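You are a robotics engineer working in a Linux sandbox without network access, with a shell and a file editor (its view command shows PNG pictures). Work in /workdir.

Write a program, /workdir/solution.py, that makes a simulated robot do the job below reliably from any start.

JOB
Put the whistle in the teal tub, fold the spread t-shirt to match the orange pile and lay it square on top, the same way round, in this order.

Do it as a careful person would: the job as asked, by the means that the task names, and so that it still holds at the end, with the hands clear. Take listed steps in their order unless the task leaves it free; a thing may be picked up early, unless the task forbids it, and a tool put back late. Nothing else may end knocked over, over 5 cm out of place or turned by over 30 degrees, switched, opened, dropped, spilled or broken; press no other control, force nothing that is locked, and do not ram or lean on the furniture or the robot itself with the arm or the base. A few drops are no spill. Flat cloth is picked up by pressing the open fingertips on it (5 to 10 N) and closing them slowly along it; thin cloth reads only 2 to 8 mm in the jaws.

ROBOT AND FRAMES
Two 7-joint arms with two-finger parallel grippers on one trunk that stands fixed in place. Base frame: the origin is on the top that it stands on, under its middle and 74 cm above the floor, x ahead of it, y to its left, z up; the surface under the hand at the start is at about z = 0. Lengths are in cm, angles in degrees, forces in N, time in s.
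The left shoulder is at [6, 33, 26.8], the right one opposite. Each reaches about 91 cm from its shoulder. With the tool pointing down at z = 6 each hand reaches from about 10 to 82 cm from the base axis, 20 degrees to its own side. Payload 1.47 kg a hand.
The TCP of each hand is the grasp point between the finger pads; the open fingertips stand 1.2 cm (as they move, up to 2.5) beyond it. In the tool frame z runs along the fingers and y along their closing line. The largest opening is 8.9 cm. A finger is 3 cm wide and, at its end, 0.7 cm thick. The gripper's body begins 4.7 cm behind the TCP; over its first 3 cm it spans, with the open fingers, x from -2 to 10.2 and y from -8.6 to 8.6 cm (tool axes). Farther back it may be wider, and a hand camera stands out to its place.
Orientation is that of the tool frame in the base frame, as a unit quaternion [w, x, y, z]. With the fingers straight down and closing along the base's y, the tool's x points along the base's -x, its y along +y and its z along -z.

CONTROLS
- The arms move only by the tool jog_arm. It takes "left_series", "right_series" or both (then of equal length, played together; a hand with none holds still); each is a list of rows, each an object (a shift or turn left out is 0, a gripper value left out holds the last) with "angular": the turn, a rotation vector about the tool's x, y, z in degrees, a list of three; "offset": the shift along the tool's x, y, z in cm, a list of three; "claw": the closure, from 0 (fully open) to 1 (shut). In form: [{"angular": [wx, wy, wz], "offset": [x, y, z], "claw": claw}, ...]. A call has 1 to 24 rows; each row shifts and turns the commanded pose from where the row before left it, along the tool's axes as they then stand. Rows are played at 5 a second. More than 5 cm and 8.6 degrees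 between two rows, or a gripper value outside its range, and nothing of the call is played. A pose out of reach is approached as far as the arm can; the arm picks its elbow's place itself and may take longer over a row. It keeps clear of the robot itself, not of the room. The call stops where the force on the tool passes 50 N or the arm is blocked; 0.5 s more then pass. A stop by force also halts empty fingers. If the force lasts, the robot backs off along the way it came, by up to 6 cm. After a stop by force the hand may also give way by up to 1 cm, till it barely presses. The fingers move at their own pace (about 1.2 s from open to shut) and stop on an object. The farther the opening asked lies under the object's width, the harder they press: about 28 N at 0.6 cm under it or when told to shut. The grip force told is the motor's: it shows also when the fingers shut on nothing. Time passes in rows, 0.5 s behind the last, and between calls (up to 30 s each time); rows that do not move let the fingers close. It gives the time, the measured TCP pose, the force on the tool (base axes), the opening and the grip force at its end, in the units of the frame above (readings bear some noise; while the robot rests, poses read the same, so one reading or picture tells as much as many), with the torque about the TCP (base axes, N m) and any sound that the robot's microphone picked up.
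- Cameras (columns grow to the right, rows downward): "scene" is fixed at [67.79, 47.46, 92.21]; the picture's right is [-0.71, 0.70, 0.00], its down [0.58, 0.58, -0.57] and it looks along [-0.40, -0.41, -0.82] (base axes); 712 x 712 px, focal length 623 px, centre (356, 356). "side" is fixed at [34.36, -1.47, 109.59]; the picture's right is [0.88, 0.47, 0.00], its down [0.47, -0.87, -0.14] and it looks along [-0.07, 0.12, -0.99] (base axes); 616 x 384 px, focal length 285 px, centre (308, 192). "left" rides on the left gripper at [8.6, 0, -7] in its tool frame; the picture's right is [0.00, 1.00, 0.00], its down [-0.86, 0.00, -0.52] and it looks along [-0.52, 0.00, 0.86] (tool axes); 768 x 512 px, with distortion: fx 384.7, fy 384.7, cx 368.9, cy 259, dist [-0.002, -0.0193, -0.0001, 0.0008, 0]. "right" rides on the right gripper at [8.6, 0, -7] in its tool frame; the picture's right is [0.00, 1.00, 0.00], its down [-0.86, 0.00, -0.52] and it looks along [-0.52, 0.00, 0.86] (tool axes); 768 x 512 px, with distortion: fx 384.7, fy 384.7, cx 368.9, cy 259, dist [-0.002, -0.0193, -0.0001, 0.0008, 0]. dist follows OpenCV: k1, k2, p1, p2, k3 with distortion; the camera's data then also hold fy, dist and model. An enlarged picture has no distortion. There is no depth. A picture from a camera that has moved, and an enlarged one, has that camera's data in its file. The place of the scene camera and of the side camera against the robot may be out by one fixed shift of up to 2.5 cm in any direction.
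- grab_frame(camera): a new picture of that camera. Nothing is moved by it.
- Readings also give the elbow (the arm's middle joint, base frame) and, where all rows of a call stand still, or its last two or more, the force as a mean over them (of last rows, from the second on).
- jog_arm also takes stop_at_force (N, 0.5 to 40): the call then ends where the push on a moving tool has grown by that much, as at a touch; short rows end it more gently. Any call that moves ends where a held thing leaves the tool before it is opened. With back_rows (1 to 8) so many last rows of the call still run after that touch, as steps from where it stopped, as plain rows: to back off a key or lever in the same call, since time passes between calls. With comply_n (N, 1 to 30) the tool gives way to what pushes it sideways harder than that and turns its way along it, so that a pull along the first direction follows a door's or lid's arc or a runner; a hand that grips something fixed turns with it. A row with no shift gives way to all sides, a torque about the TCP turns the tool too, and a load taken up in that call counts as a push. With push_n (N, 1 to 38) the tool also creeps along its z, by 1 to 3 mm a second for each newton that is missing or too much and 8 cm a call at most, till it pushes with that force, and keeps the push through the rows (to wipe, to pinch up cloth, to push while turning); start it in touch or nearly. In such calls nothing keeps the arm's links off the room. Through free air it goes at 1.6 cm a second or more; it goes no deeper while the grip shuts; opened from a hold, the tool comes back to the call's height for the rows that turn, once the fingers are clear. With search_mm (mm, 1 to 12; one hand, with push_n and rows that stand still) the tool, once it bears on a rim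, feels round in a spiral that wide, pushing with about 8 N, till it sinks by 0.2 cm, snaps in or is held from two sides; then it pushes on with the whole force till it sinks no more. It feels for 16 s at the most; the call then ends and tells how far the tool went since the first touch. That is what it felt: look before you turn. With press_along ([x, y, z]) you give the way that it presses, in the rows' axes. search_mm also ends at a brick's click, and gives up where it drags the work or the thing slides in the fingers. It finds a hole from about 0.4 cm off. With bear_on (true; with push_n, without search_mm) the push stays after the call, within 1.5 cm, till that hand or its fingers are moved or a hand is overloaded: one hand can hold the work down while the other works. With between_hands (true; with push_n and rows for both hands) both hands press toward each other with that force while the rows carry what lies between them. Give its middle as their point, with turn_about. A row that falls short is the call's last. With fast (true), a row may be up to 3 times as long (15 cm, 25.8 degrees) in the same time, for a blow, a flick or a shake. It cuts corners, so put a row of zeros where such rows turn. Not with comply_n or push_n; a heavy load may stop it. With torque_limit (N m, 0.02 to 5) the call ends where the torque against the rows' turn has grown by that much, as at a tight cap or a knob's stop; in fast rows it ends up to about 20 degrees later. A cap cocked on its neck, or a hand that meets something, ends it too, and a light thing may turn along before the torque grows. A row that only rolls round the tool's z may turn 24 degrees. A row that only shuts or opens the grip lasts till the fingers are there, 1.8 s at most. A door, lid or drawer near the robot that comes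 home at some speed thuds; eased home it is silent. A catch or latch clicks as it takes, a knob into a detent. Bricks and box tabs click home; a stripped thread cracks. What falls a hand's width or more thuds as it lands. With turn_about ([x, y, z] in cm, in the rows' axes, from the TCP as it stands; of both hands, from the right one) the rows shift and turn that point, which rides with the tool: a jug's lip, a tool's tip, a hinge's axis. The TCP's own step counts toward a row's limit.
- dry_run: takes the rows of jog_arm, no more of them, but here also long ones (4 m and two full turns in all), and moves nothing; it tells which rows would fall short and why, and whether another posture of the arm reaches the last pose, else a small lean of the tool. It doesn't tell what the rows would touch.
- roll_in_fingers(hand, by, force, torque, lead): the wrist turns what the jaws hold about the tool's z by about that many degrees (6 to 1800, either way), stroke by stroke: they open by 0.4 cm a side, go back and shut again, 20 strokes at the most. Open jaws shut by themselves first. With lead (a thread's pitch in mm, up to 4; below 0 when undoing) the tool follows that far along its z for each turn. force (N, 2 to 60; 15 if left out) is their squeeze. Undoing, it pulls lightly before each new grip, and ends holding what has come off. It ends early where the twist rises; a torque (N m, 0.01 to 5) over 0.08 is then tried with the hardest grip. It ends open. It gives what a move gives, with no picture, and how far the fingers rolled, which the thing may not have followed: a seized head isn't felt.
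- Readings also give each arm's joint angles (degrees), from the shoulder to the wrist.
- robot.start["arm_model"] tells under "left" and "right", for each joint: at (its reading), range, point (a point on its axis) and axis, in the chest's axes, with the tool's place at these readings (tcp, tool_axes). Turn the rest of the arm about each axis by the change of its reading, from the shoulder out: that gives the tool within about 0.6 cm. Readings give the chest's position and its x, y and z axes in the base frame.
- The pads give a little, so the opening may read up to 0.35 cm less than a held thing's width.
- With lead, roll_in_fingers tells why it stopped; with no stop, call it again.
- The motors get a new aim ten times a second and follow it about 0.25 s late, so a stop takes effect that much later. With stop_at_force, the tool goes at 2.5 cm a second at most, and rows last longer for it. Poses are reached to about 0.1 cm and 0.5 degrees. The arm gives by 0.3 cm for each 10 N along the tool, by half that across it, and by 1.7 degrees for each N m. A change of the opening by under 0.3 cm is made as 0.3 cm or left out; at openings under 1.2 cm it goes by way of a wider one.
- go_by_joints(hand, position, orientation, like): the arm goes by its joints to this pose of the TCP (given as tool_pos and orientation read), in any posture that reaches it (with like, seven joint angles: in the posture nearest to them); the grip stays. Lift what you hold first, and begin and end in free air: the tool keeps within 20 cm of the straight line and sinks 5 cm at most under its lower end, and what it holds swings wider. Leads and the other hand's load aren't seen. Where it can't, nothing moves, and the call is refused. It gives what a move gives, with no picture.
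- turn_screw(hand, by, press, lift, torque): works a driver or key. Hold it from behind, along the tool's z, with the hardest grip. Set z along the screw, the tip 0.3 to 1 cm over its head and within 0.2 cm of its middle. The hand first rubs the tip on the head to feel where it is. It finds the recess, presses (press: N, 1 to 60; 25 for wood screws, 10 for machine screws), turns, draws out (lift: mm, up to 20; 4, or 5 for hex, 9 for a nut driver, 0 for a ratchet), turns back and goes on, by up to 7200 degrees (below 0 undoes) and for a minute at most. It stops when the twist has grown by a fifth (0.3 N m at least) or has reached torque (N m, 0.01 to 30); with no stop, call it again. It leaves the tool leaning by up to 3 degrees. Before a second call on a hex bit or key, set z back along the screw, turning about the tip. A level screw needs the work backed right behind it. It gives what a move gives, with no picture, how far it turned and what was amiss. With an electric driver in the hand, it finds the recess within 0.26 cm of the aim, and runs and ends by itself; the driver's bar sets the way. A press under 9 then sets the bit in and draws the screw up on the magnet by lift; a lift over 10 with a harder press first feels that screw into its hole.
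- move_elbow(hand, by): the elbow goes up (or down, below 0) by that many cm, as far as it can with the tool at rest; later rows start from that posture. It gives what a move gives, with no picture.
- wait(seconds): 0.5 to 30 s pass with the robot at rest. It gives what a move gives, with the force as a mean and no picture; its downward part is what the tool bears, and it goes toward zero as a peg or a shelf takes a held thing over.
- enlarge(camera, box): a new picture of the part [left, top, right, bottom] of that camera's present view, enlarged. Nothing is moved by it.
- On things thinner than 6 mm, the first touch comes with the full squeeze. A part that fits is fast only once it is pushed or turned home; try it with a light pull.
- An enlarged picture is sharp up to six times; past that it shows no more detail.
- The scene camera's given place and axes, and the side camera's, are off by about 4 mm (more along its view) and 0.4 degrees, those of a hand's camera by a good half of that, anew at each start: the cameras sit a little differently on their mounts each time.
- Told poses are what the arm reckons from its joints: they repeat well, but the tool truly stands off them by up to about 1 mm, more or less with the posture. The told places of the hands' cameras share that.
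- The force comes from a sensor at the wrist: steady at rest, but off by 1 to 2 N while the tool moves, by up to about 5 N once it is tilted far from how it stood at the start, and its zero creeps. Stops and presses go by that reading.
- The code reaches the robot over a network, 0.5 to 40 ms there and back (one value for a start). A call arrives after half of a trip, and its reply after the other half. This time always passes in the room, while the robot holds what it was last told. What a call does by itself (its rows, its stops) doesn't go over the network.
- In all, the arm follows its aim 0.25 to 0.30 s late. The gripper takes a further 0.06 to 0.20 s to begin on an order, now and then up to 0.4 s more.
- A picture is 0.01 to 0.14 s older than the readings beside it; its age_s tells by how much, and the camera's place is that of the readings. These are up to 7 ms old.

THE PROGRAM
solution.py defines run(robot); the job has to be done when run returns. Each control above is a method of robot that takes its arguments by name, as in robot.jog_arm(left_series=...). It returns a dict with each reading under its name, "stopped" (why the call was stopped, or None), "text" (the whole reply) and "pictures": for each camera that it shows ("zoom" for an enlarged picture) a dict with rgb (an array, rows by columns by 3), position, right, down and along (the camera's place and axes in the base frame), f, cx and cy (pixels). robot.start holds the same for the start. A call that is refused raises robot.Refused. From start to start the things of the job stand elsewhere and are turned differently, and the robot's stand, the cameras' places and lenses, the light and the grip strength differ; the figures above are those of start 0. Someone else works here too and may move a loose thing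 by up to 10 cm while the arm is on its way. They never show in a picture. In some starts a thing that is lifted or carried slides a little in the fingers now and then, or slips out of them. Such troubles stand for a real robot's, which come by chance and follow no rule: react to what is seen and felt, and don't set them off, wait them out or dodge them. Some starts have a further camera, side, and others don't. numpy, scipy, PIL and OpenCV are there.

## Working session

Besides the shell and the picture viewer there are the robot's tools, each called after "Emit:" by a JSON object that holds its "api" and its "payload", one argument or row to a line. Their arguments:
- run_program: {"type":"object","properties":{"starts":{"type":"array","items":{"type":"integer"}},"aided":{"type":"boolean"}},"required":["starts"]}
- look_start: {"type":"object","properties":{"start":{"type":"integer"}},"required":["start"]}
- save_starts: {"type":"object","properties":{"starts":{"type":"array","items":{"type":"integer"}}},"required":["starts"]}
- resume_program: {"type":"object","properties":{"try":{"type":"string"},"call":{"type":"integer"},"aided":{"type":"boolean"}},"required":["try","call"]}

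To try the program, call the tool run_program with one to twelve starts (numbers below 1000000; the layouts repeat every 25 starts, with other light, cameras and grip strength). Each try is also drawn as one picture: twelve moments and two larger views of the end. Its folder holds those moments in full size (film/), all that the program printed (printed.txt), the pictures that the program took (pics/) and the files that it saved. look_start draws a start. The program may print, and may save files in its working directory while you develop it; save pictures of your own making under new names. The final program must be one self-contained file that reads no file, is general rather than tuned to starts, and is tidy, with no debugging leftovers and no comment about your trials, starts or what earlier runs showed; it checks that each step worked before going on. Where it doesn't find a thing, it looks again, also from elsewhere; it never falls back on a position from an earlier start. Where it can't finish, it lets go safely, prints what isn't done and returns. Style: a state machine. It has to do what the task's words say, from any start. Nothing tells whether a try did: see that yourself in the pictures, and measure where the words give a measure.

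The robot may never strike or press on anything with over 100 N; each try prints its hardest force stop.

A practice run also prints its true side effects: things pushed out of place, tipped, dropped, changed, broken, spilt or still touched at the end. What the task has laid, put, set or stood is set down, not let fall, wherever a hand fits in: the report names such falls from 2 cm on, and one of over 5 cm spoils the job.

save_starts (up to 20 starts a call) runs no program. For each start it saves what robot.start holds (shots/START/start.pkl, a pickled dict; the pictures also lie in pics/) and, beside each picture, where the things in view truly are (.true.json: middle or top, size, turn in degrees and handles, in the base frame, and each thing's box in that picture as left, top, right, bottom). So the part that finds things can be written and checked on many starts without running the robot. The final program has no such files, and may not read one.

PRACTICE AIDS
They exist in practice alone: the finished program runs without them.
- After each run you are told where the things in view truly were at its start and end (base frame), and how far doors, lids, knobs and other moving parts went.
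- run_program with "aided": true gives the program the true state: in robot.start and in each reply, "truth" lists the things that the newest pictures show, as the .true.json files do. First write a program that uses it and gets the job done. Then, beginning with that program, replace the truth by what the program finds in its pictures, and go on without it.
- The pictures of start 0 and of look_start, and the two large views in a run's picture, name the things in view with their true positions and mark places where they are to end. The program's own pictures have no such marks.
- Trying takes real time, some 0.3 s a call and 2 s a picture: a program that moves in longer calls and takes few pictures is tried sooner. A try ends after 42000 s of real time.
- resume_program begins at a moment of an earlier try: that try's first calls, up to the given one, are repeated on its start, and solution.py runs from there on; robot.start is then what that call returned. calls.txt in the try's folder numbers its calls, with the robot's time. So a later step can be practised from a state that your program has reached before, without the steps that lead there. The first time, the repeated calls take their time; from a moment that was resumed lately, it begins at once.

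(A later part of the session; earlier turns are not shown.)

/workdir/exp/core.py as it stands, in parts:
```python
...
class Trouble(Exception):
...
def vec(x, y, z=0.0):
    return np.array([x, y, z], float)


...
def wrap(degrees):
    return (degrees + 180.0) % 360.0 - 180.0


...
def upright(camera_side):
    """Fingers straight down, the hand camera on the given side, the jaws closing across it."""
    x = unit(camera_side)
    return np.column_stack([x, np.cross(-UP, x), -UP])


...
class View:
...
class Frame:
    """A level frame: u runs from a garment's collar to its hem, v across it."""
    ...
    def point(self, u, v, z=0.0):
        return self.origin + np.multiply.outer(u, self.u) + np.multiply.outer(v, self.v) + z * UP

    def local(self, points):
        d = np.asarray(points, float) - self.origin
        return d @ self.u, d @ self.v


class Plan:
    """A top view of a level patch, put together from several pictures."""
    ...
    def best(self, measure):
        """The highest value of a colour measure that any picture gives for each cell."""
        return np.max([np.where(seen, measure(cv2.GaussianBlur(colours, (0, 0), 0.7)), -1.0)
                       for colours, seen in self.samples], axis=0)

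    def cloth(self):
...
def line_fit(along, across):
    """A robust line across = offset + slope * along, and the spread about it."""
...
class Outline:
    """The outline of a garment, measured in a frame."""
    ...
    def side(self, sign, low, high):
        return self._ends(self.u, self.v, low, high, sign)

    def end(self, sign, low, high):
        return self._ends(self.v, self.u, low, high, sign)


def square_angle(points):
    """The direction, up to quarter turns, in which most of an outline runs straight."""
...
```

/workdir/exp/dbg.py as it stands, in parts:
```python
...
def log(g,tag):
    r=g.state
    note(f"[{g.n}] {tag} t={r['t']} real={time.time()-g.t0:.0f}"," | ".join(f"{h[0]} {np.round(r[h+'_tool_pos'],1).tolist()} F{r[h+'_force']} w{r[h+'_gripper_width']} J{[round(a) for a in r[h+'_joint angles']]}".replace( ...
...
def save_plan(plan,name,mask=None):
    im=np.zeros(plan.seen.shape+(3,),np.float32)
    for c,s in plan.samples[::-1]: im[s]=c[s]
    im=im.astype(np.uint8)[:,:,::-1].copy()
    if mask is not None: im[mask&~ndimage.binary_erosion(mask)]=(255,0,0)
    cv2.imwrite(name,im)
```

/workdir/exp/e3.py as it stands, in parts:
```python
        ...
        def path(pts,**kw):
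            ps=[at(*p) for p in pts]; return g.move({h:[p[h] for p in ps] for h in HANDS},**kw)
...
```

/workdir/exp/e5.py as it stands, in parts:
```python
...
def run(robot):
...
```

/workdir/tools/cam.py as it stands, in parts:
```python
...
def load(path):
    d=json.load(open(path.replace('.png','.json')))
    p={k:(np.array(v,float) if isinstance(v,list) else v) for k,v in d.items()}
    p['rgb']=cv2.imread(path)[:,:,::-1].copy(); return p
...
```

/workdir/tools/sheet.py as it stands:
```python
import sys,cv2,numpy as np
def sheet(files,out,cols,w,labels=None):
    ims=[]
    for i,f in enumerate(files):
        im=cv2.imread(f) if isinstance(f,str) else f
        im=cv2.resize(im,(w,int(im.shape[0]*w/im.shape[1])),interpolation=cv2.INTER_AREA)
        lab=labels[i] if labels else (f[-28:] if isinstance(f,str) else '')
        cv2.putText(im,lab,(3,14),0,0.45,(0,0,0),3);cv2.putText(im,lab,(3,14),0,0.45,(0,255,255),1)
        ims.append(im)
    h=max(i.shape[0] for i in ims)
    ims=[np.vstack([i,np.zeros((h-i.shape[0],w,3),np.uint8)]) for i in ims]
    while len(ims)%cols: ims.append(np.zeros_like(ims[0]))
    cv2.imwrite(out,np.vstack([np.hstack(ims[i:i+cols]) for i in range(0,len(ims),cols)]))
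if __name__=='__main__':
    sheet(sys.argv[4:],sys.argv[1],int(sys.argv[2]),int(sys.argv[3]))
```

```bash
cd /workdir && for s in 1 20 16 18 24 9 22 15 3 7; do echo == $s; grep "^\[.*\(hover\|grasp\|down\|open\)\|^!!\|^tub hover" runs/007_start$s/log.txt | grep -v refused | sed 's/real=[0-9]* //' | if [ $s = 16 ]; then sed 's/l \[.*| //'; else sed 's/ | r .*//'; fi | cut -c1-130; done; grep "^DRY sp" runs/007_start1/log.txt | cut -c1-260 | sed "s/'stopped': None, //" | sed "s/, 'every row is in reach': ''//"
```

```text
== 1
[12] hover t=20.8 l [28.9,-37.6,12.9] F[0.3,0.0,0.0] w4.0 J[69,52,2,60,5,54,-27]
[16] grasp t=25.5 l [28.8,-40.2,3.4] F[0.1,0.0,1.3] w2.2 J[70,68,3,47,4,51,-26]
tub hover 0 [-0.09  1.    0.  ] True
[19] tub hover t=30.0 l [23.4,35.2,15.5] F[0.1,0.0,-0.4] w2.2 J[-9,-67,2,175,2,73,86]
!! stopped in row 11 (left hand): the force on the tool changed by as much as was asked; the commanded pose now lies on the row's 
!! miss 1.2714165328483036
[23] down t=35.0 l [23.5,35.2,4.1] F[0.0,-0.1,-0.3] w2.2 J[36,-92,-82,181,-82,92,132]
[25] open t=36.2 l [23.4,35.2,4.1] F[-0.1,0.1,0.0] w3.39 J[36,-92,-82,181,-82,92,132]
!! stopped in row 4 (left hand): the arm was blocked; the commanded pose is now the measured one []
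!! miss 4.9608265440347745
== 20
[12] hover t=20.8 l [36.4,-30.3,12.9] F[-0.1,-0.2,0.3] w4.01 J[66,41,0,78,-8,47,28]
[16] grasp t=23.9 l [38.3,-32.1,3.4] F[-0.1,0.0,0.3] w2.21 J[65,55,0,71,-9,40,28]
tub hover 0 [ 0.37 -0.93 -0.  ] True
[19] tub hover t=28.4 l [21.6,39.2,15.5] F[0.2,-0.6,0.4] w2.21 J[-20,-71,-2,176,-2,75,-88]
!! None ['left hand out of reach, approached as far as the arm can: row 7 (row 7: joint 2, 4 at its end (1 is at the shoulder); sh
!! miss 2.7102398417852247
[23] down t=31.8 l [21.6,39.2,5.5] F[0.2,0.0,0.2] w2.21 J[25,-116,-84,181,-83,116,-42]
[25] open t=32.9 l [21.6,39.2,5.5] F[0.3,-0.1,0.4] w3.4 J[25,-116,-84,181,-83,116,-42]
== 16
[12] hover t=18.7 r [37.8,27.3,13.0] F[-0.1,0.0,0.3] w3.99 J[62,50,1,60,-1,71,17]
[16] grasp t=21.6 r [37.8,27.2,2.9] F[0.1,0.1,0.3] w2.21 J[61,56,1,65,-1,59,18]
tub hover 0 [ 0.22 -0.97  0.  ] True
[19] tub hover t=25.6 r [39.5,-58.2,15.4] F[0.1,0.1,-0.2] w2.21 J[-36,-4,0,134,0,49,40]
!! stopped in row 12 (right hand): the force on the tool changed by as much as was asked; the commanded pose now lies on the row's
[23] down t=29.7 r [39.6,-58.1,3.3] F[0.2,-0.1,0.5] w2.21 J[-36,12,-1,140,1,28,40]
[25] open t=30.7 r [39.6,-58.1,3.3] F[0.0,-0.1,0.1] w3.4 J[-36,12,-1,140,1,28,40]
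== 18
[12] hover t=18.4 l [32.4,-18.5,13.0] F[0.0,-0.4,0.1] w3.99 J[61,26,2,98,-1,55,-58]
[16] grasp t=21.3 l [32.4,-18.4,3.1] F[0.1,-0.1,0.2] w2.21 J[60,35,3,102,-2,43,-58]
tub hover 0 [-0.26  0.97  0.  ] True
[19] tub hover t=25.8 l [15.7,46.0,15.4] F[-0.1,0.0,-0.1] w2.08 J[-55,-73,2,176,2,77,50]
!! None ['left hand out of reach, approached as far as the arm can: row 6 (row 6: joint 2, 4 at its end (1 is at the shoulder); sh
!! miss 3.4411625942404993
[23] down t=29.2 l [15.7,46.1,6.2] F[0.3,-0.1,-0.3] w2.08 J[-7,-116,-80,181,-79,116,99]
[25] open t=30.4 l [15.7,46.1,6.2] F[0.4,-0.1,-0.2] w3.23 J[-7,-116,-80,181,-79,115,99]
== 24
[16] hover t=19.1 l [10.5,-13.7,12.1] F[0.2,-0.2,0.3] w4.01 J[93,0,-14,148,-50,4,56]
[20] grasp t=22.2 l [11.9,-18.6,3.4] F[0.1,0.1,0.3] w2.21 J[116,30,-43,131,-72,-16,85]
tub hover 0 [0.5  0.87 0.  ] True
[23] tub hover t=27.5 l [13.7,54.1,15.5] F[0.0,0.2,0.0] w2.21 J[-43,-54,-27,167,-24,66,11]
!! stopped in row 11 (left hand): the force on the tool changed by as much as was asked; the commanded pose now lies on the row's 
!! miss 1.670269439342048
[27] down t=31.4 l [13.7,54.1,4.5] F[0.3,-0.2,1.1] w2.21 J[-44,-30,-37,176,-33,33,11]
[29] open t=32.6 l [13.7,54.1,4.5] F[0.1,0.0,0.0] w3.37 J[-44,-30,-37,176,-33,33,11]
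== 9
[12] hover t=19.5 l [31.8,-31.1,13.0] F[0.0,0.1,0.0] w4.0 J[67,53,2,55,-1,73,22]
[16] grasp t=22.4 l [31.8,-31.2,3.0] F[0.3,-0.1,0.1] w2.2 J[67,59,2,60,-2,61,22]
tub hover 0 [0. 1. 0.] True
[19] tub hover t=26.9 l [22.6,34.9,15.5] F[0.1,0.2,0.0] w2.17 J[-8,-71,1,176,1,75,83]
!! None ['left hand out of reach, approached as far as the arm can: row 8 (row 8: joint 2, 4 at its end (1 is at the shoulder); sh
!! miss 2.3840721465593275
[23] down t=30.6 l [22.7,35.0,5.2] F[0.1,-0.1,-0.2] w2.17 J[40,-116,-85,181,-85,116,130]
[25] open t=31.8 l [22.7,35.0,5.2] F[0.1,-0.1,-0.1] w3.35 J[40,-116,-85,181,-85,116,130]
== 22
[14] hover t=19.8 l [22.4,-27.2,13.0] F[0.0,0.0,-0.1] w4.0 J[68,28,5,100,12,42,-52]
[18] grasp t=23.8 l [21.0,-29.6,3.2] F[-0.3,0.0,-0.1] w0.0 J[69,41,6,96,12,33,-52]
tub hover 0 [-0.24  0.97  0.  ] True
[21] tub hover t=28.3 l [21.0,49.7,15.5] F[-0.1,-0.1,-0.1] w0.0 J[-20,-55,-28,167,-25,67,78]
!! stopped in row 12 (left hand): the force on the tool changed by as much as was asked; the commanded pose now lies on the row's 
[25] down t=32.7 l [21.0,49.8,2.8] F[-0.1,0.1,0.2] w0.0 J[-20,-24,-40,177,-37,27,79]
[27] open t=33.8 l [21.0,49.8,2.9] F[-0.3,0.2,2.5] w1.2 J[-20,-24,-40,176,-37,27,79]
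== 15
[12] hover t=18.9 l [54.7,-26.4,12.1] F[0.1,-0.2,-0.2] w4.0 J[45,52,3,67,24,40,-54]
[16] grasp t=22.2 l [55.0,-31.3,3.5] F[0.3,-0.5,1.6] w0.71 J[48,74,3,41,21,42,-50]
tub hover 0 [ 0.45 -0.89 -0.  ] True
[19] tub hover t=26.8 l [20.2,37.4,15.5] F[0.0,0.2,-0.1] w0.71 J[-16,-79,-2,178,-2,82,-79]
!! None ['left hand out of reach, approached as far as the arm can: row 1 (row 1: joint 2, 4 at its end (1 is at the shoulder); sh
!! miss 5.8216836052812075
[23] down t=29.2 l [20.3,37.4,8.6] F[0.0,0.3,0.0] w0.71 J[30,-116,-67,181,-66,115,-32]
[25] open t=30.4 l [20.3,37.4,8.6] F[0.2,0.0,-0.1] w1.89 J[30,-116,-67,181,-66,115,-32]
== 3
[12] hover t=18.6 l [47.2,-29.9,12.0] F[-0.5,0.6,-0.4] w4.0 J[68,46,-14,82,22,24,-15]
[16] grasp t=21.7 l [49.8,-34.1,3.4] F[-0.5,0.7,0.0] w2.19 J[64,66,-12,60,21,26,-12]
tub hover 0 [-0.31  0.95  0.  ] True
[19] tub hover t=26.6 l [18.5,38.7,15.5] F[0.2,0.1,0.0] w2.19 J[-26,-85,1,179,1,86,82]
!! None ['left hand out of reach, approached as far as the arm can: row 2 (row 2: joint 2, 4 at its end (1 is at the shoulder); sh
!! miss 1.6740669042783205
!! None ['left hand out of reach, approached as far as the arm can: row 2 (row 2: joint 2, 4 at its end (1 is at the shoulder); sh
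!! miss 6.993897339824198
[23] down t=29.1 l [18.7,38.9,9.8] F[0.3,0.1,-0.1] w2.19 J[23,-116,-60,181,-59,116,132]
[25] open t=30.3 l [18.7,38.9,9.8] F[0.3,0.1,0.1] w3.35 J[23,-116,-60,181,-59,116,132]
== 7
[12] hover t=21.1 l [40.8,-27.9,13.0] F[0.1,-0.4,0.0] w3.99 J[54,50,3,62,14,65,-78]
[16] grasp t=24.4 l [39.1,-29.9,3.3] F[-0.2,-0.2,0.4] w2.19 J[56,59,4,62,13,55,-78]
tub hover 0 [-0.31  0.95  0.  ] True
[19] tub hover t=29.3 l [19.0,48.2,15.5] F[-0.1,0.0,-0.1] w2.19 J[-70,-62,21,171,20,70,42]
!! stopped in row 11 (left hand): the force on the tool changed by as much as was asked; the commanded pose now lies on the row's 
!! miss 1.22065556157337
[23] down t=34.7 l [19.0,48.1,4.0] F[0.3,-0.1,0.9] w2.19 J[-5,-56,-68,178,-66,57,100]
[25] open t=35.9 l [19.0,48.1,4.0] F[0.0,-0.1,0.1] w3.39 J[-5,-56,-68,178,-67,57,100]
DRY sp7.5 l0 r0 {'text': 'every row is in reach'}
DRY sp7.5 l0 r10 {'text': 'every row is in reach'}
DRY sp7.5 l0 r20 {'text': 'every row is in reach'}
DRY sp7.5 l10 r10 {'text': 'every row is in reach'}
DRY sp7.5 l15 r15 {'text': 'every row is in reach'}
DRY sp7.5 l15 r0 {'text': 'every row is in reach'}
DRY sp7 l0 r0 {'text': 'every row is in reach'}
DRY sp7 l0 r10 {'text': 'every row is in reach'}
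DRY sp7 l0 r20 {'text': 'every row is in reach'}
DRY sp7 l10 r10 {'text': 'every row is in reach'}
DRY sp7 l15 r15 {'text': 'every row is in reach'}
DRY sp7 l15 r0 {'text': 'every row is in reach'}
DRY sp6.5 l0 r0 {'text': 'every row is in reach'}
DRY sp6.5 l0 r10 {'text': 'every row is in reach'}
DRY sp6.5 l0 r20 {'text': 'every row is in reach'}
DRY sp6.5 l10 r10 {'text': 'every row is in reach'}
DRY sp6.5 l15 r15 {'text': 'every row is in reach'}
DRY sp6.5 l15 r0 {'text': 'every row is in reach'}
```

```bash
cd /workdir
ls runs/007_start9/pics | grep png | tr '\n' ' '; python3 - <<'EOF'
import glob,subprocess
fs=[]
for s in (1,16,18,24,9,22,15,3):
    f=sorted(glob.glob(f'/workdir/runs/007_start{s}/pics/*.png'))
    f=[x for x in f if '/000_' not in x and 'scene' not in x]
    print(s,[x.split('/')[-1][:3] for x in f])
    fs+= [f[4],f[6],f[7],f[-1]]
subprocess.run(['python3','tools/sheet.py','view/a.png','4','480']+fs[:24],cwd='/workdir')
EOF
```

```text
000_left.png 000_right.png 000_scene.png 000_side.png 005_left.png 006_right.png 008_left.png 011_left.png 016_left.png 018_left.png 021_left.png 025_left.png 026_scene.png 030_left.png 034_left.png 1 ['005', '006', '008', '011', '016', '018', '022', '025', '030', '034']
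16 ['005', '006', '008', '010', '016', '018', '021', '025', '030', '034']
18 ['005', '006', '008', '010', '015', '017', '021', '025', '030', '034']
24 ['005', '006', '008', '011', '020', '022', '025', '029', '034', '038']
9 ['005', '006', '008', '011', '016', '018', '021', '025', '030', '034']
22 ['005', '006', '008', '010', '017', '019', '023', '027', '032', '036']
15 ['005', '006', '008', '010', '015', '017', '021', '025', '030', '033']
3 ['005', '006', '008', '010', '015', '017', '021', '025', '030', '033']
```

View /workdir/view/a.png

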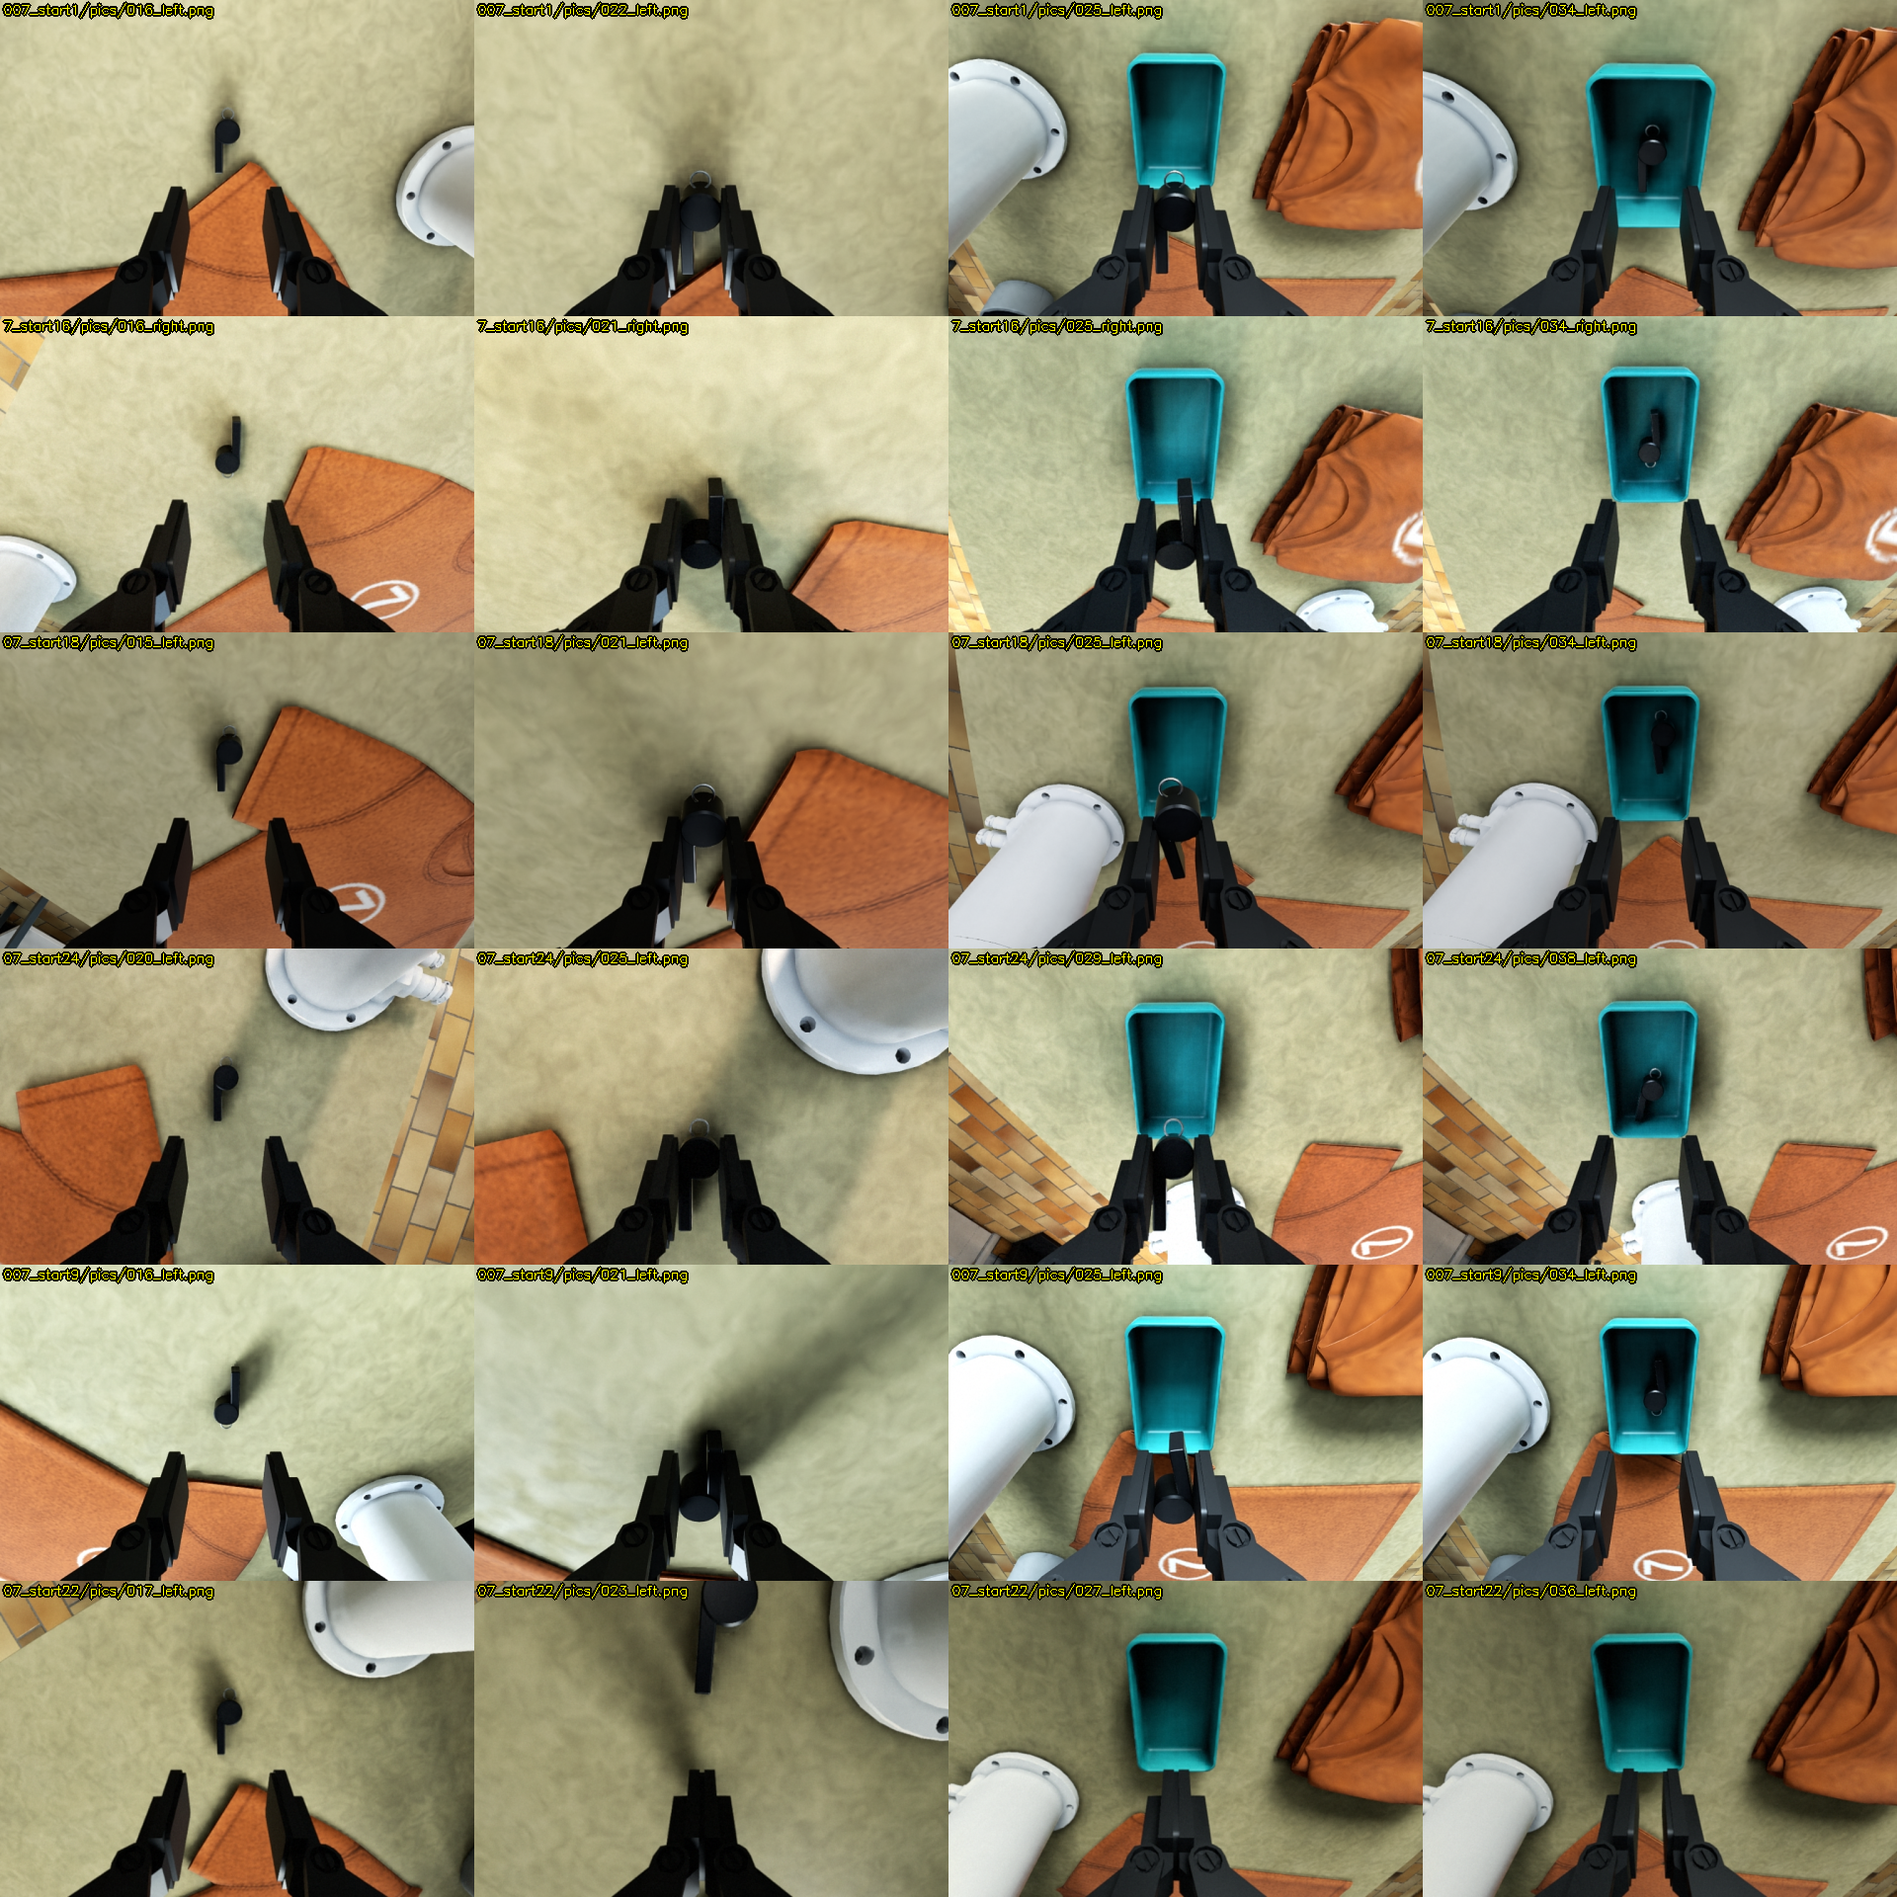

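```bash
cd /workdir && python3 - <<'EOF'
import glob,subprocess
fs=[]
for s in (1,16,18,9):
    f=sorted(glob.glob(f'/workdir/runs/007_start{s}/pics/*.png'))
    f=[x for x in f if '/000_' not in x and 'scene' not in x]
    fs+= f[:4]
subprocess.run(['python3','tools/sheet.py','view/a.png','4','480']+fs,cwd='/workdir')
EOF
```

```text
(no output)
```

View /workdir/view/a.png

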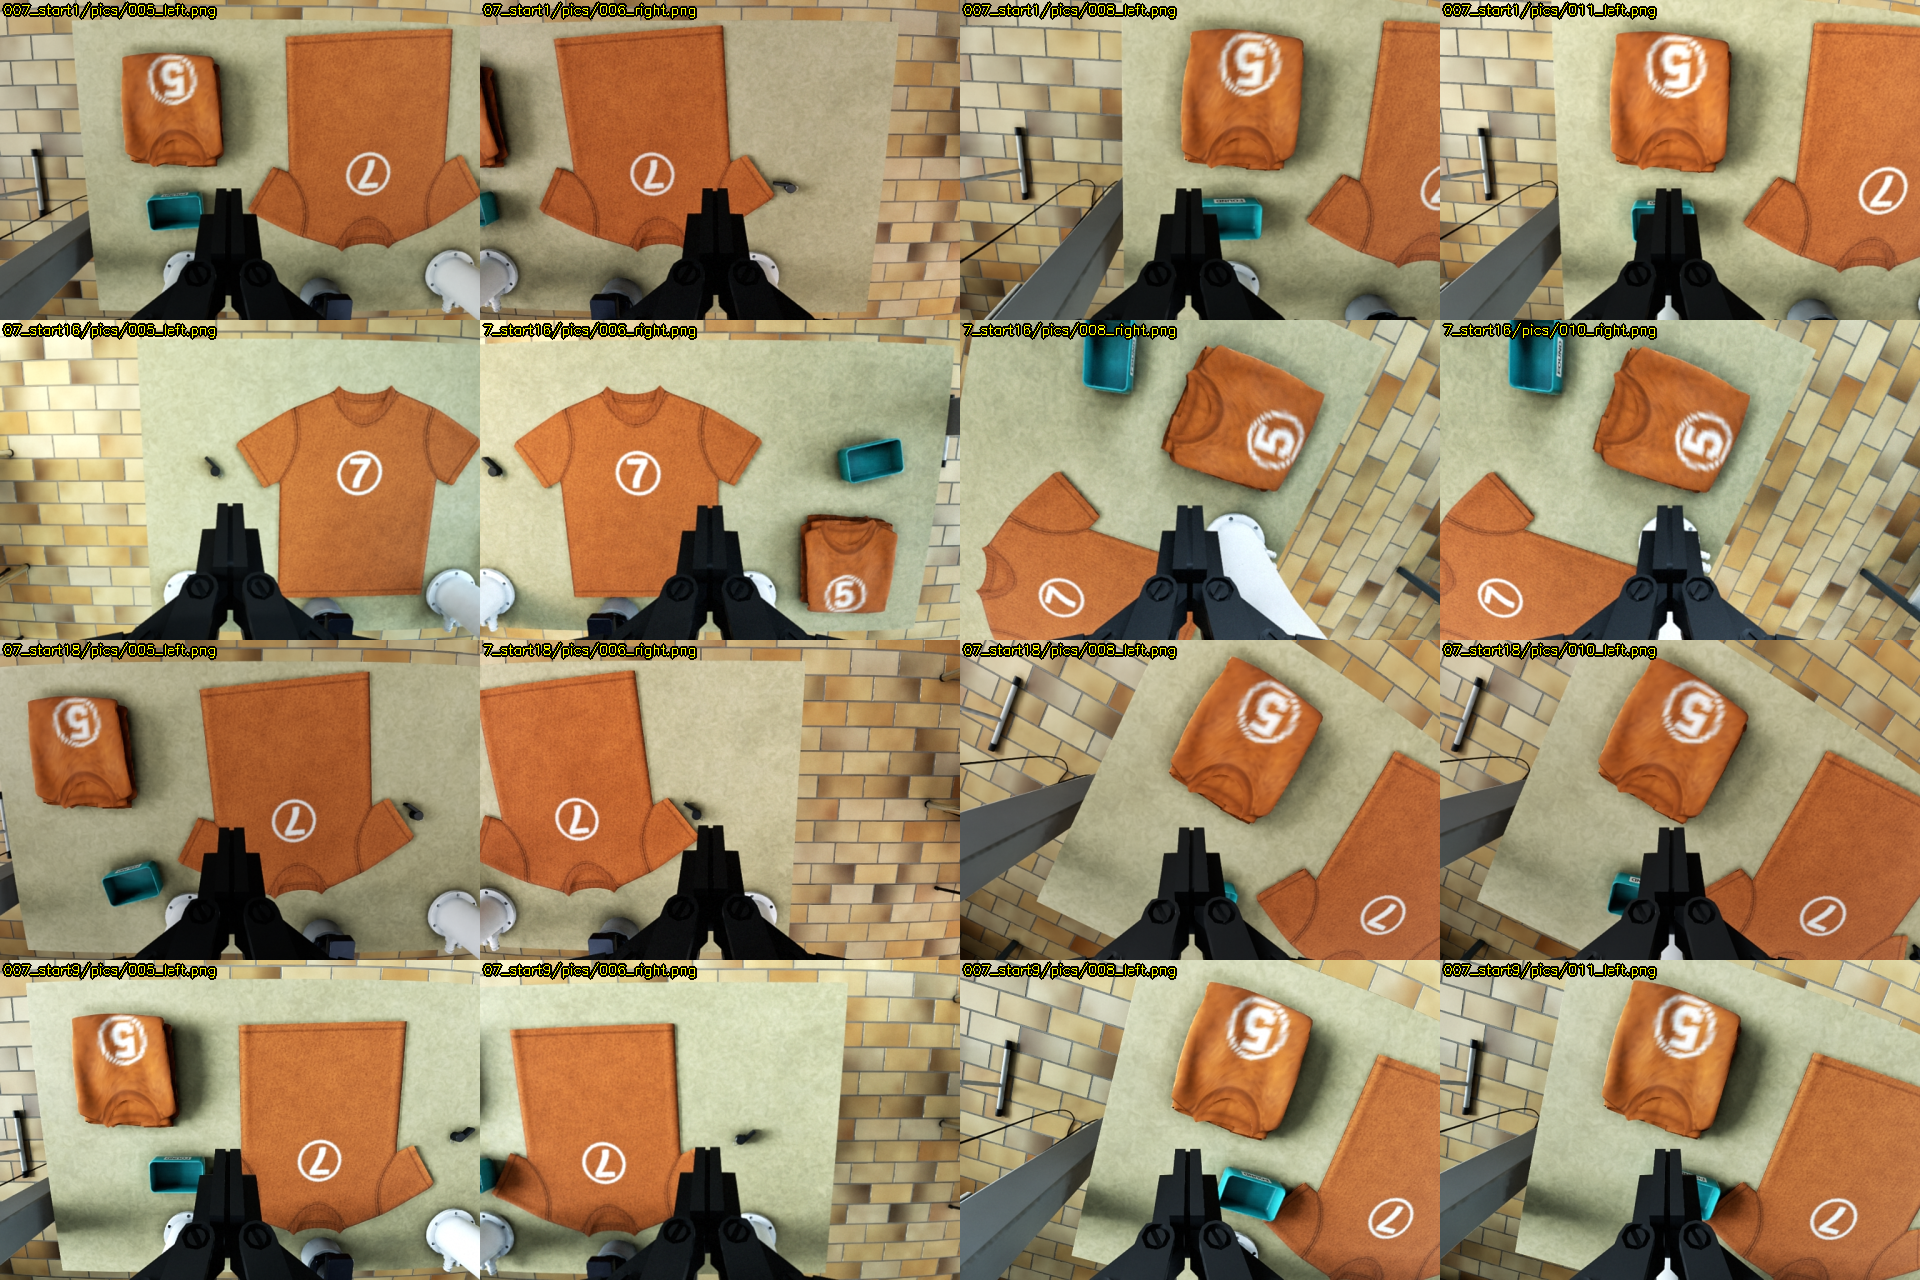

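```bash
cd /workdir && cat > exp/percept.py <<'EOF'


WORLD = Frame((0, 0), 0)
WHISTLE_HEIGHT = 1.8
TUB_HEIGHT = 4.0


def tealness(colours):
    return (np.minimum(colours[..., 1], colours[..., 2]) - colours[..., 0]) / (colours.sum(-1) + 12.0)


def around(views, middle, radius, z, cell):
    return Plan(views, WORLD, (middle[0] - radius, middle[0] + radius), (middle[1] - radius, middle[1] + radius), z, cell)


def hull_of(mask):
    filled = np.zeros(mask.shape, np.uint8)
    cv2.fillConvexPoly(filled, cv2.convexHull(np.argwhere(mask)[:, ::-1].astype(np.int32)), 1)
    return filled > 0


class Box:
    """The smallest level rectangle round some points; u is its long way."""

    def __init__(self, points):
        middle, (a, b), degrees = cv2.minAreaRect(np.float32(points[:, :2]))
        self.frame = Frame(middle, degrees if a >= b else degrees + 90)
        self.middle, self.length, self.width = self.frame.origin, max(a, b), min(a, b)


def find_tub(views):
    plan = Plan(views, WORLD, (-10, 75), (-85, 85), TUB_HEIGHT / 2, 0.3)
    blobs = plan.blobs(ndimage.binary_closing(plan.best(tealness) > 0.1, iterations=3), 12)
    return Box(plan.points[blobs[0]]) if blobs else None


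def measure_tub(view, middle):
    """The tub's footprint: what its outline covers both at the table's level and at its rim's."""
    covered = True
    for z in (0.0, TUB_HEIGHT):
        plan = around([view], middle, 24, z, 0.1)
        blobs = plan.blobs(ndimage.binary_opening(plan.best(tealness) > 0.1, iterations=2), 25)
        if not blobs:
            return None
        covered = covered & hull_of(blobs[0])
    return Box(plan.points[covered]) if covered.sum() * plan.cell ** 2 > 40 else None


def blackness(colours):
    """How much darker than its surroundings a patch is, where it has no colour of its own."""
    light = colours.max(-1)
    ground = cv2.medianBlur(np.uint8(light), 61).astype(np.float32) + 1
    return 1.0 - light / ground


class Whistle:
    def __init__(self, plan, mask):
        self.box = Box(plan.points[mask])
        depth = ndimage.distance_transform_edt(mask)
        self.barrel = plan.points[depth > 0.85 * depth.max()].mean(0) * [1, 1, 0]
        self.mouth = self.box.frame.u * np.sign((self.box.middle - self.barrel) @ self.box.frame.u + 1e-9)
        self.area = mask.sum() * plan.cell ** 2


def black_blobs(view, plan):
    colours, seen = plan.samples[0]
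    colours = cv2.GaussianBlur(colours, (0, 0), 0.7)
    light = colours.max(-1)
    ground = cv2.medianBlur(np.uint8(light), 2 * round(4.5 / plan.cell) + 1).astype(np.float32) + 1
    return light / ground, seen


def pile_height(views, middle):
    """The height at which two views of the pile's top agree best."""
    def agreement(z):
        (a, seen_a), (b, seen_b) = around(views, middle, 8, z, 0.15).samples
        a, b = (g - cv2.GaussianBlur(g, (0, 0), 8) for g in (a.sum(-1), b.sum(-1)))
        both = seen_a & seen_b
        return np.corrcoef(a[both], b[both])[0, 1]
    return max(np.arange(1.0, 12.0, 0.1), key=agreement)


class Pile:
    """The folded garments: the frame's origin is the middle of their collar edge."""

    def __init__(self, views, middle, height=None):
        self.height = pile_height(views, middle) if height is None else height
        plan = around(views[-1:], middle, 24, self.height - 1.0, 0.15)
        blobs = plan.blobs(plan.cloth(), 200)
        if not blobs:
            raise Trouble("the pile is not in sight")
        mask = hull_of(min(blobs, key=lambda b: np.linalg.norm(plan.points[b].mean(0) - middle)))
        points = plan.points[mask]
        centre = points.mean(0)
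        printed = mask & (plan.best(orangeness) < 0.08) & ndimage.binary_erosion(mask, iterations=8)
        self.printed=printed.sum()*plan.cell**2
        angle = square_angle(plan.points[mask & ~ndimage.binary_erosion(mask)])
        frame = max((Frame(centre, angle + k * 90) for k in range(4)), key=lambda f: f.local(plan.points[printed].mean(0))[0])
        outline = Outline(points, frame)
        fits = [line_fit(*outline.side(s, -7, 7)) for s in (1, -1)]
        offset, slope = np.mean([f[:2] for f in fits], axis=0)
        self.width = fits[0][0] - fits[1][0]
        top, bottom = np.percentile(outline.u, 0.05), np.median(outline.end(1, -6, 6)[1])
        self.length = bottom - top
        self.frame = Frame(frame.point(top, offset + slope * top), frame.degrees + math.degrees(math.atan(slope)))
        self.plan,self.mask=plan,mask
EOF
cat > tools/ptest.py <<'EOF'
import sys,json,glob,re,ast
sys.path.insert(0,'tools')
for f in ('core','dbg','percept'): exec(open(f'exp/{f}.py').read())
from cam import load
for s in [1,20,12,16,18,24,19,9,22,15,3,7]:
    f=sorted(glob.glob(f'runs/007_start{s}/pics/*.png')); f=[x for x in f if '/000_' not in x and 'scene' not in x]
    t=json.load(open(f'shots/{s}/pics/000_scene.true.json')); t=t['things'] if isinstance(t,dict) else t
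    lg=open(f'runs/007_start{s}/log.txt').read().split('\n'); w=ast.literal_eval(lg[1]); tub=ast.literal_eval(lg[2])
    pc=max([x for x in t if x['name']=='folded orange t-shirt'],key=lambda x:x['centre'][2])['centre']
    vs=[View(load(x),0.0) for x in f[2:4]]
    t0=time.time(); P=Pile(vs,vec(pc[0]+1,pc[1]-1)); dt=time.time()-t0
    save_plan(P.plan,f'view/p{s}.png',P.mask)
    b=find_tub([View(load(x),0.0) for x in f[:2]])
    out=f"{s} pile h{P.height:.1f} org {(P.frame.origin-pc)[:2].round(1)} deg {P.frame.degrees:.1f} w{P.width:.1f} l{P.length:.1f} pr{P.printed:.0f} {dt:.1f}s | tub0 {(b.middle-tub['centre'])[:2].round(1)}"
    if len(f)>7:
        b=measure_tub(View(load(f[7]),2.2),b.middle)
        out+=f" tub {(b.middle-tub['centre'])[:2].round(2)} {wrap(2*(b.frame.degrees-tub['yaw']))/2:.1f} {b.length:.1f}x{b.width:.1f}"
    print(out)
EOF
python3 tools/ptest.py && python3 tools/sheet.py view/a.png 6 320 $(for s in 1 20 12 16 18 24 19 9 22 15 3 7; do echo view/p$s.png; done)
```

```text
1 pile h3.6 org [-11.8  -0.2] deg 1.0 w20.8 l23.5 pr49 0.5s | tub0 [-0.2 -0.7] tub [-0.28  1.35] -0.2 9.1x7.6
20 pile h3.6 org [-11.4  -0.2] deg 1.7 w20.9 l23.4 pr48 0.4s | tub0 [-0.2  0.2] tub [ 0.62 -1.26] 0.6 9.5x7.7
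12 pile h3.7 org [-11.6  -0.2] deg 1.2 w20.8 l23.4 pr43 0.4s | tub0 [-0.5  0.8]
16 pile h3.3 org [12.   0.1] deg 181.2 w20.9 l23.6 pr51 0.4s | tub0 [ 0.  -0.3] tub [ 0.37 -1.46] 0.1 9.2x7.6
18 pile h3.5 org [-11.7  -0.6] deg 1.1 w20.8 l23.4 pr47 0.4s | tub0 [-0.7 -0.2] tub [-0.33  1.31] 0.3 8.9x7.6
24 pile h3.5 org [-12.1  -0.1] deg 0.8 w20.9 l23.6 pr47 0.4s | tub0 [-0.5  0.8] tub [0.52 1.22] 0.3 9.0x7.7
19 pile h3.1 org [-11.7  -0.2] deg 1.2 w20.9 l23.6 pr55 0.4s | tub0 [-0.   0.2]
9 pile h3.9 org [-11.7  -0.1] deg 0.8 w20.7 l23.4 pr55 0.4s | tub0 [-0.2  3.2] tub [-0.05  1.3 ] 0.0 9.1x7.5
22 pile h3.8 org [-12.1  -0.5] deg 0.9 w20.9 l23.6 pr45 0.4s | tub0 [-0.9  0.4] tub [-0.43  1.24] 0.0 9.2x7.8
15 pile h3.8 org [-11.5  -0.2] deg 1.1 w20.8 l23.4 pr48 0.4s | tub0 [-0.9  0.9] tub [ 0.79 -1.28] -0.4 9.5x7.6
3 pile h3.6 org [-12.1  -0.3] deg 1.0 w20.9 l23.5 pr46 0.4s | tub0 [-1.1  1.3] tub [-0.46  1.22] 0.4 9.0x7.7
7 pile h4.0 org [-11.7   0.1] deg 1.2 w20.8 l23.3 pr46 0.3s | tub0 [-0.4  0.7] tub [-0.54  1.32] -0.3 9.2x7.8
```

View /workdir/view/a.png

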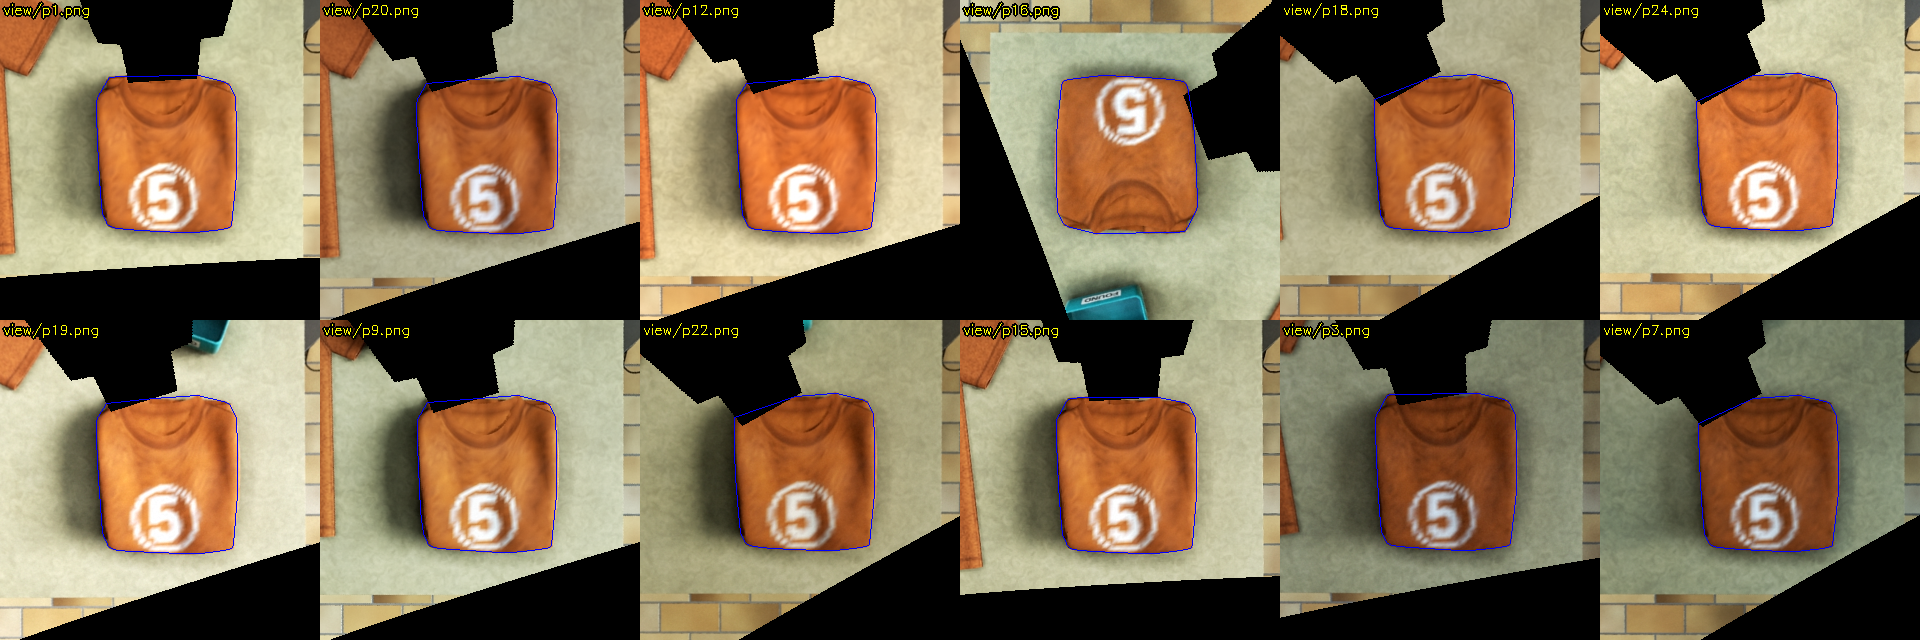

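```bash
cd /workdir && python3 - <<'EOF'
import sys,json,glob,re,ast
sys.path.insert(0,'tools')
for f in ('core','dbg','percept'): exec(open(f'exp/{f}.py').read())
from cam import load
# gripper silhouettes at several openings
ims=[]
for f,o in (('runs/007_start9/pics/005_left.png',0.0),('runs/007_start16/pics/025_right.png',2.2),('runs/007_start16/pics/016_right.png',4.0),('runs/007_start16/pics/000_right.png',8.88)):
    p=load(f); im=p['rgb'][:,:,::-1].copy()
    t=43-1.5*max(0,o-4)-8
    half=[(30+17*o,t),(36+19.5*o,80),(52+19.5*o,80),(62+23*o,135),(80+23*o,135),(105+22*o,175),(250+14*o,254)]
    out=np.int32(np.array([p['cx'],p['cy']])+np.array(half+[(-a,b) for a,b in reversed(half)]))
    cv2.polylines(im,[out],True,(0,0,255),1); ims.append(im[230:])
top=np.vstack([np.hstack(ims[:2]),np.hstack(ims[2:])])
rows=[]
for k in (0,1,4):
    row=[]
    for s in [1,20,12,16,18,24,19,9,22,15,3,7]:
        f=sorted(glob.glob(f'runs/007_start{s}/pics/*.png')); f=[x for x in f if '/000_' not in x and 'scene' not in x]
        w=ast.literal_eval(open(f'runs/007_start{s}/log.txt').read().split('\n')[1])
        pl=around([View(load(f[k]))],w['centre'],6.4,0.9,0.1); c,seen=pl.samples[0]
        row.append(np.uint8(c[:128,:128,::-1]*seen[:128,:128,None]))
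    rows.append(np.hstack(row))
cv2.imwrite('view/a.png',np.vstack([top]+rows))
EOF
```

```text
(no output)
```

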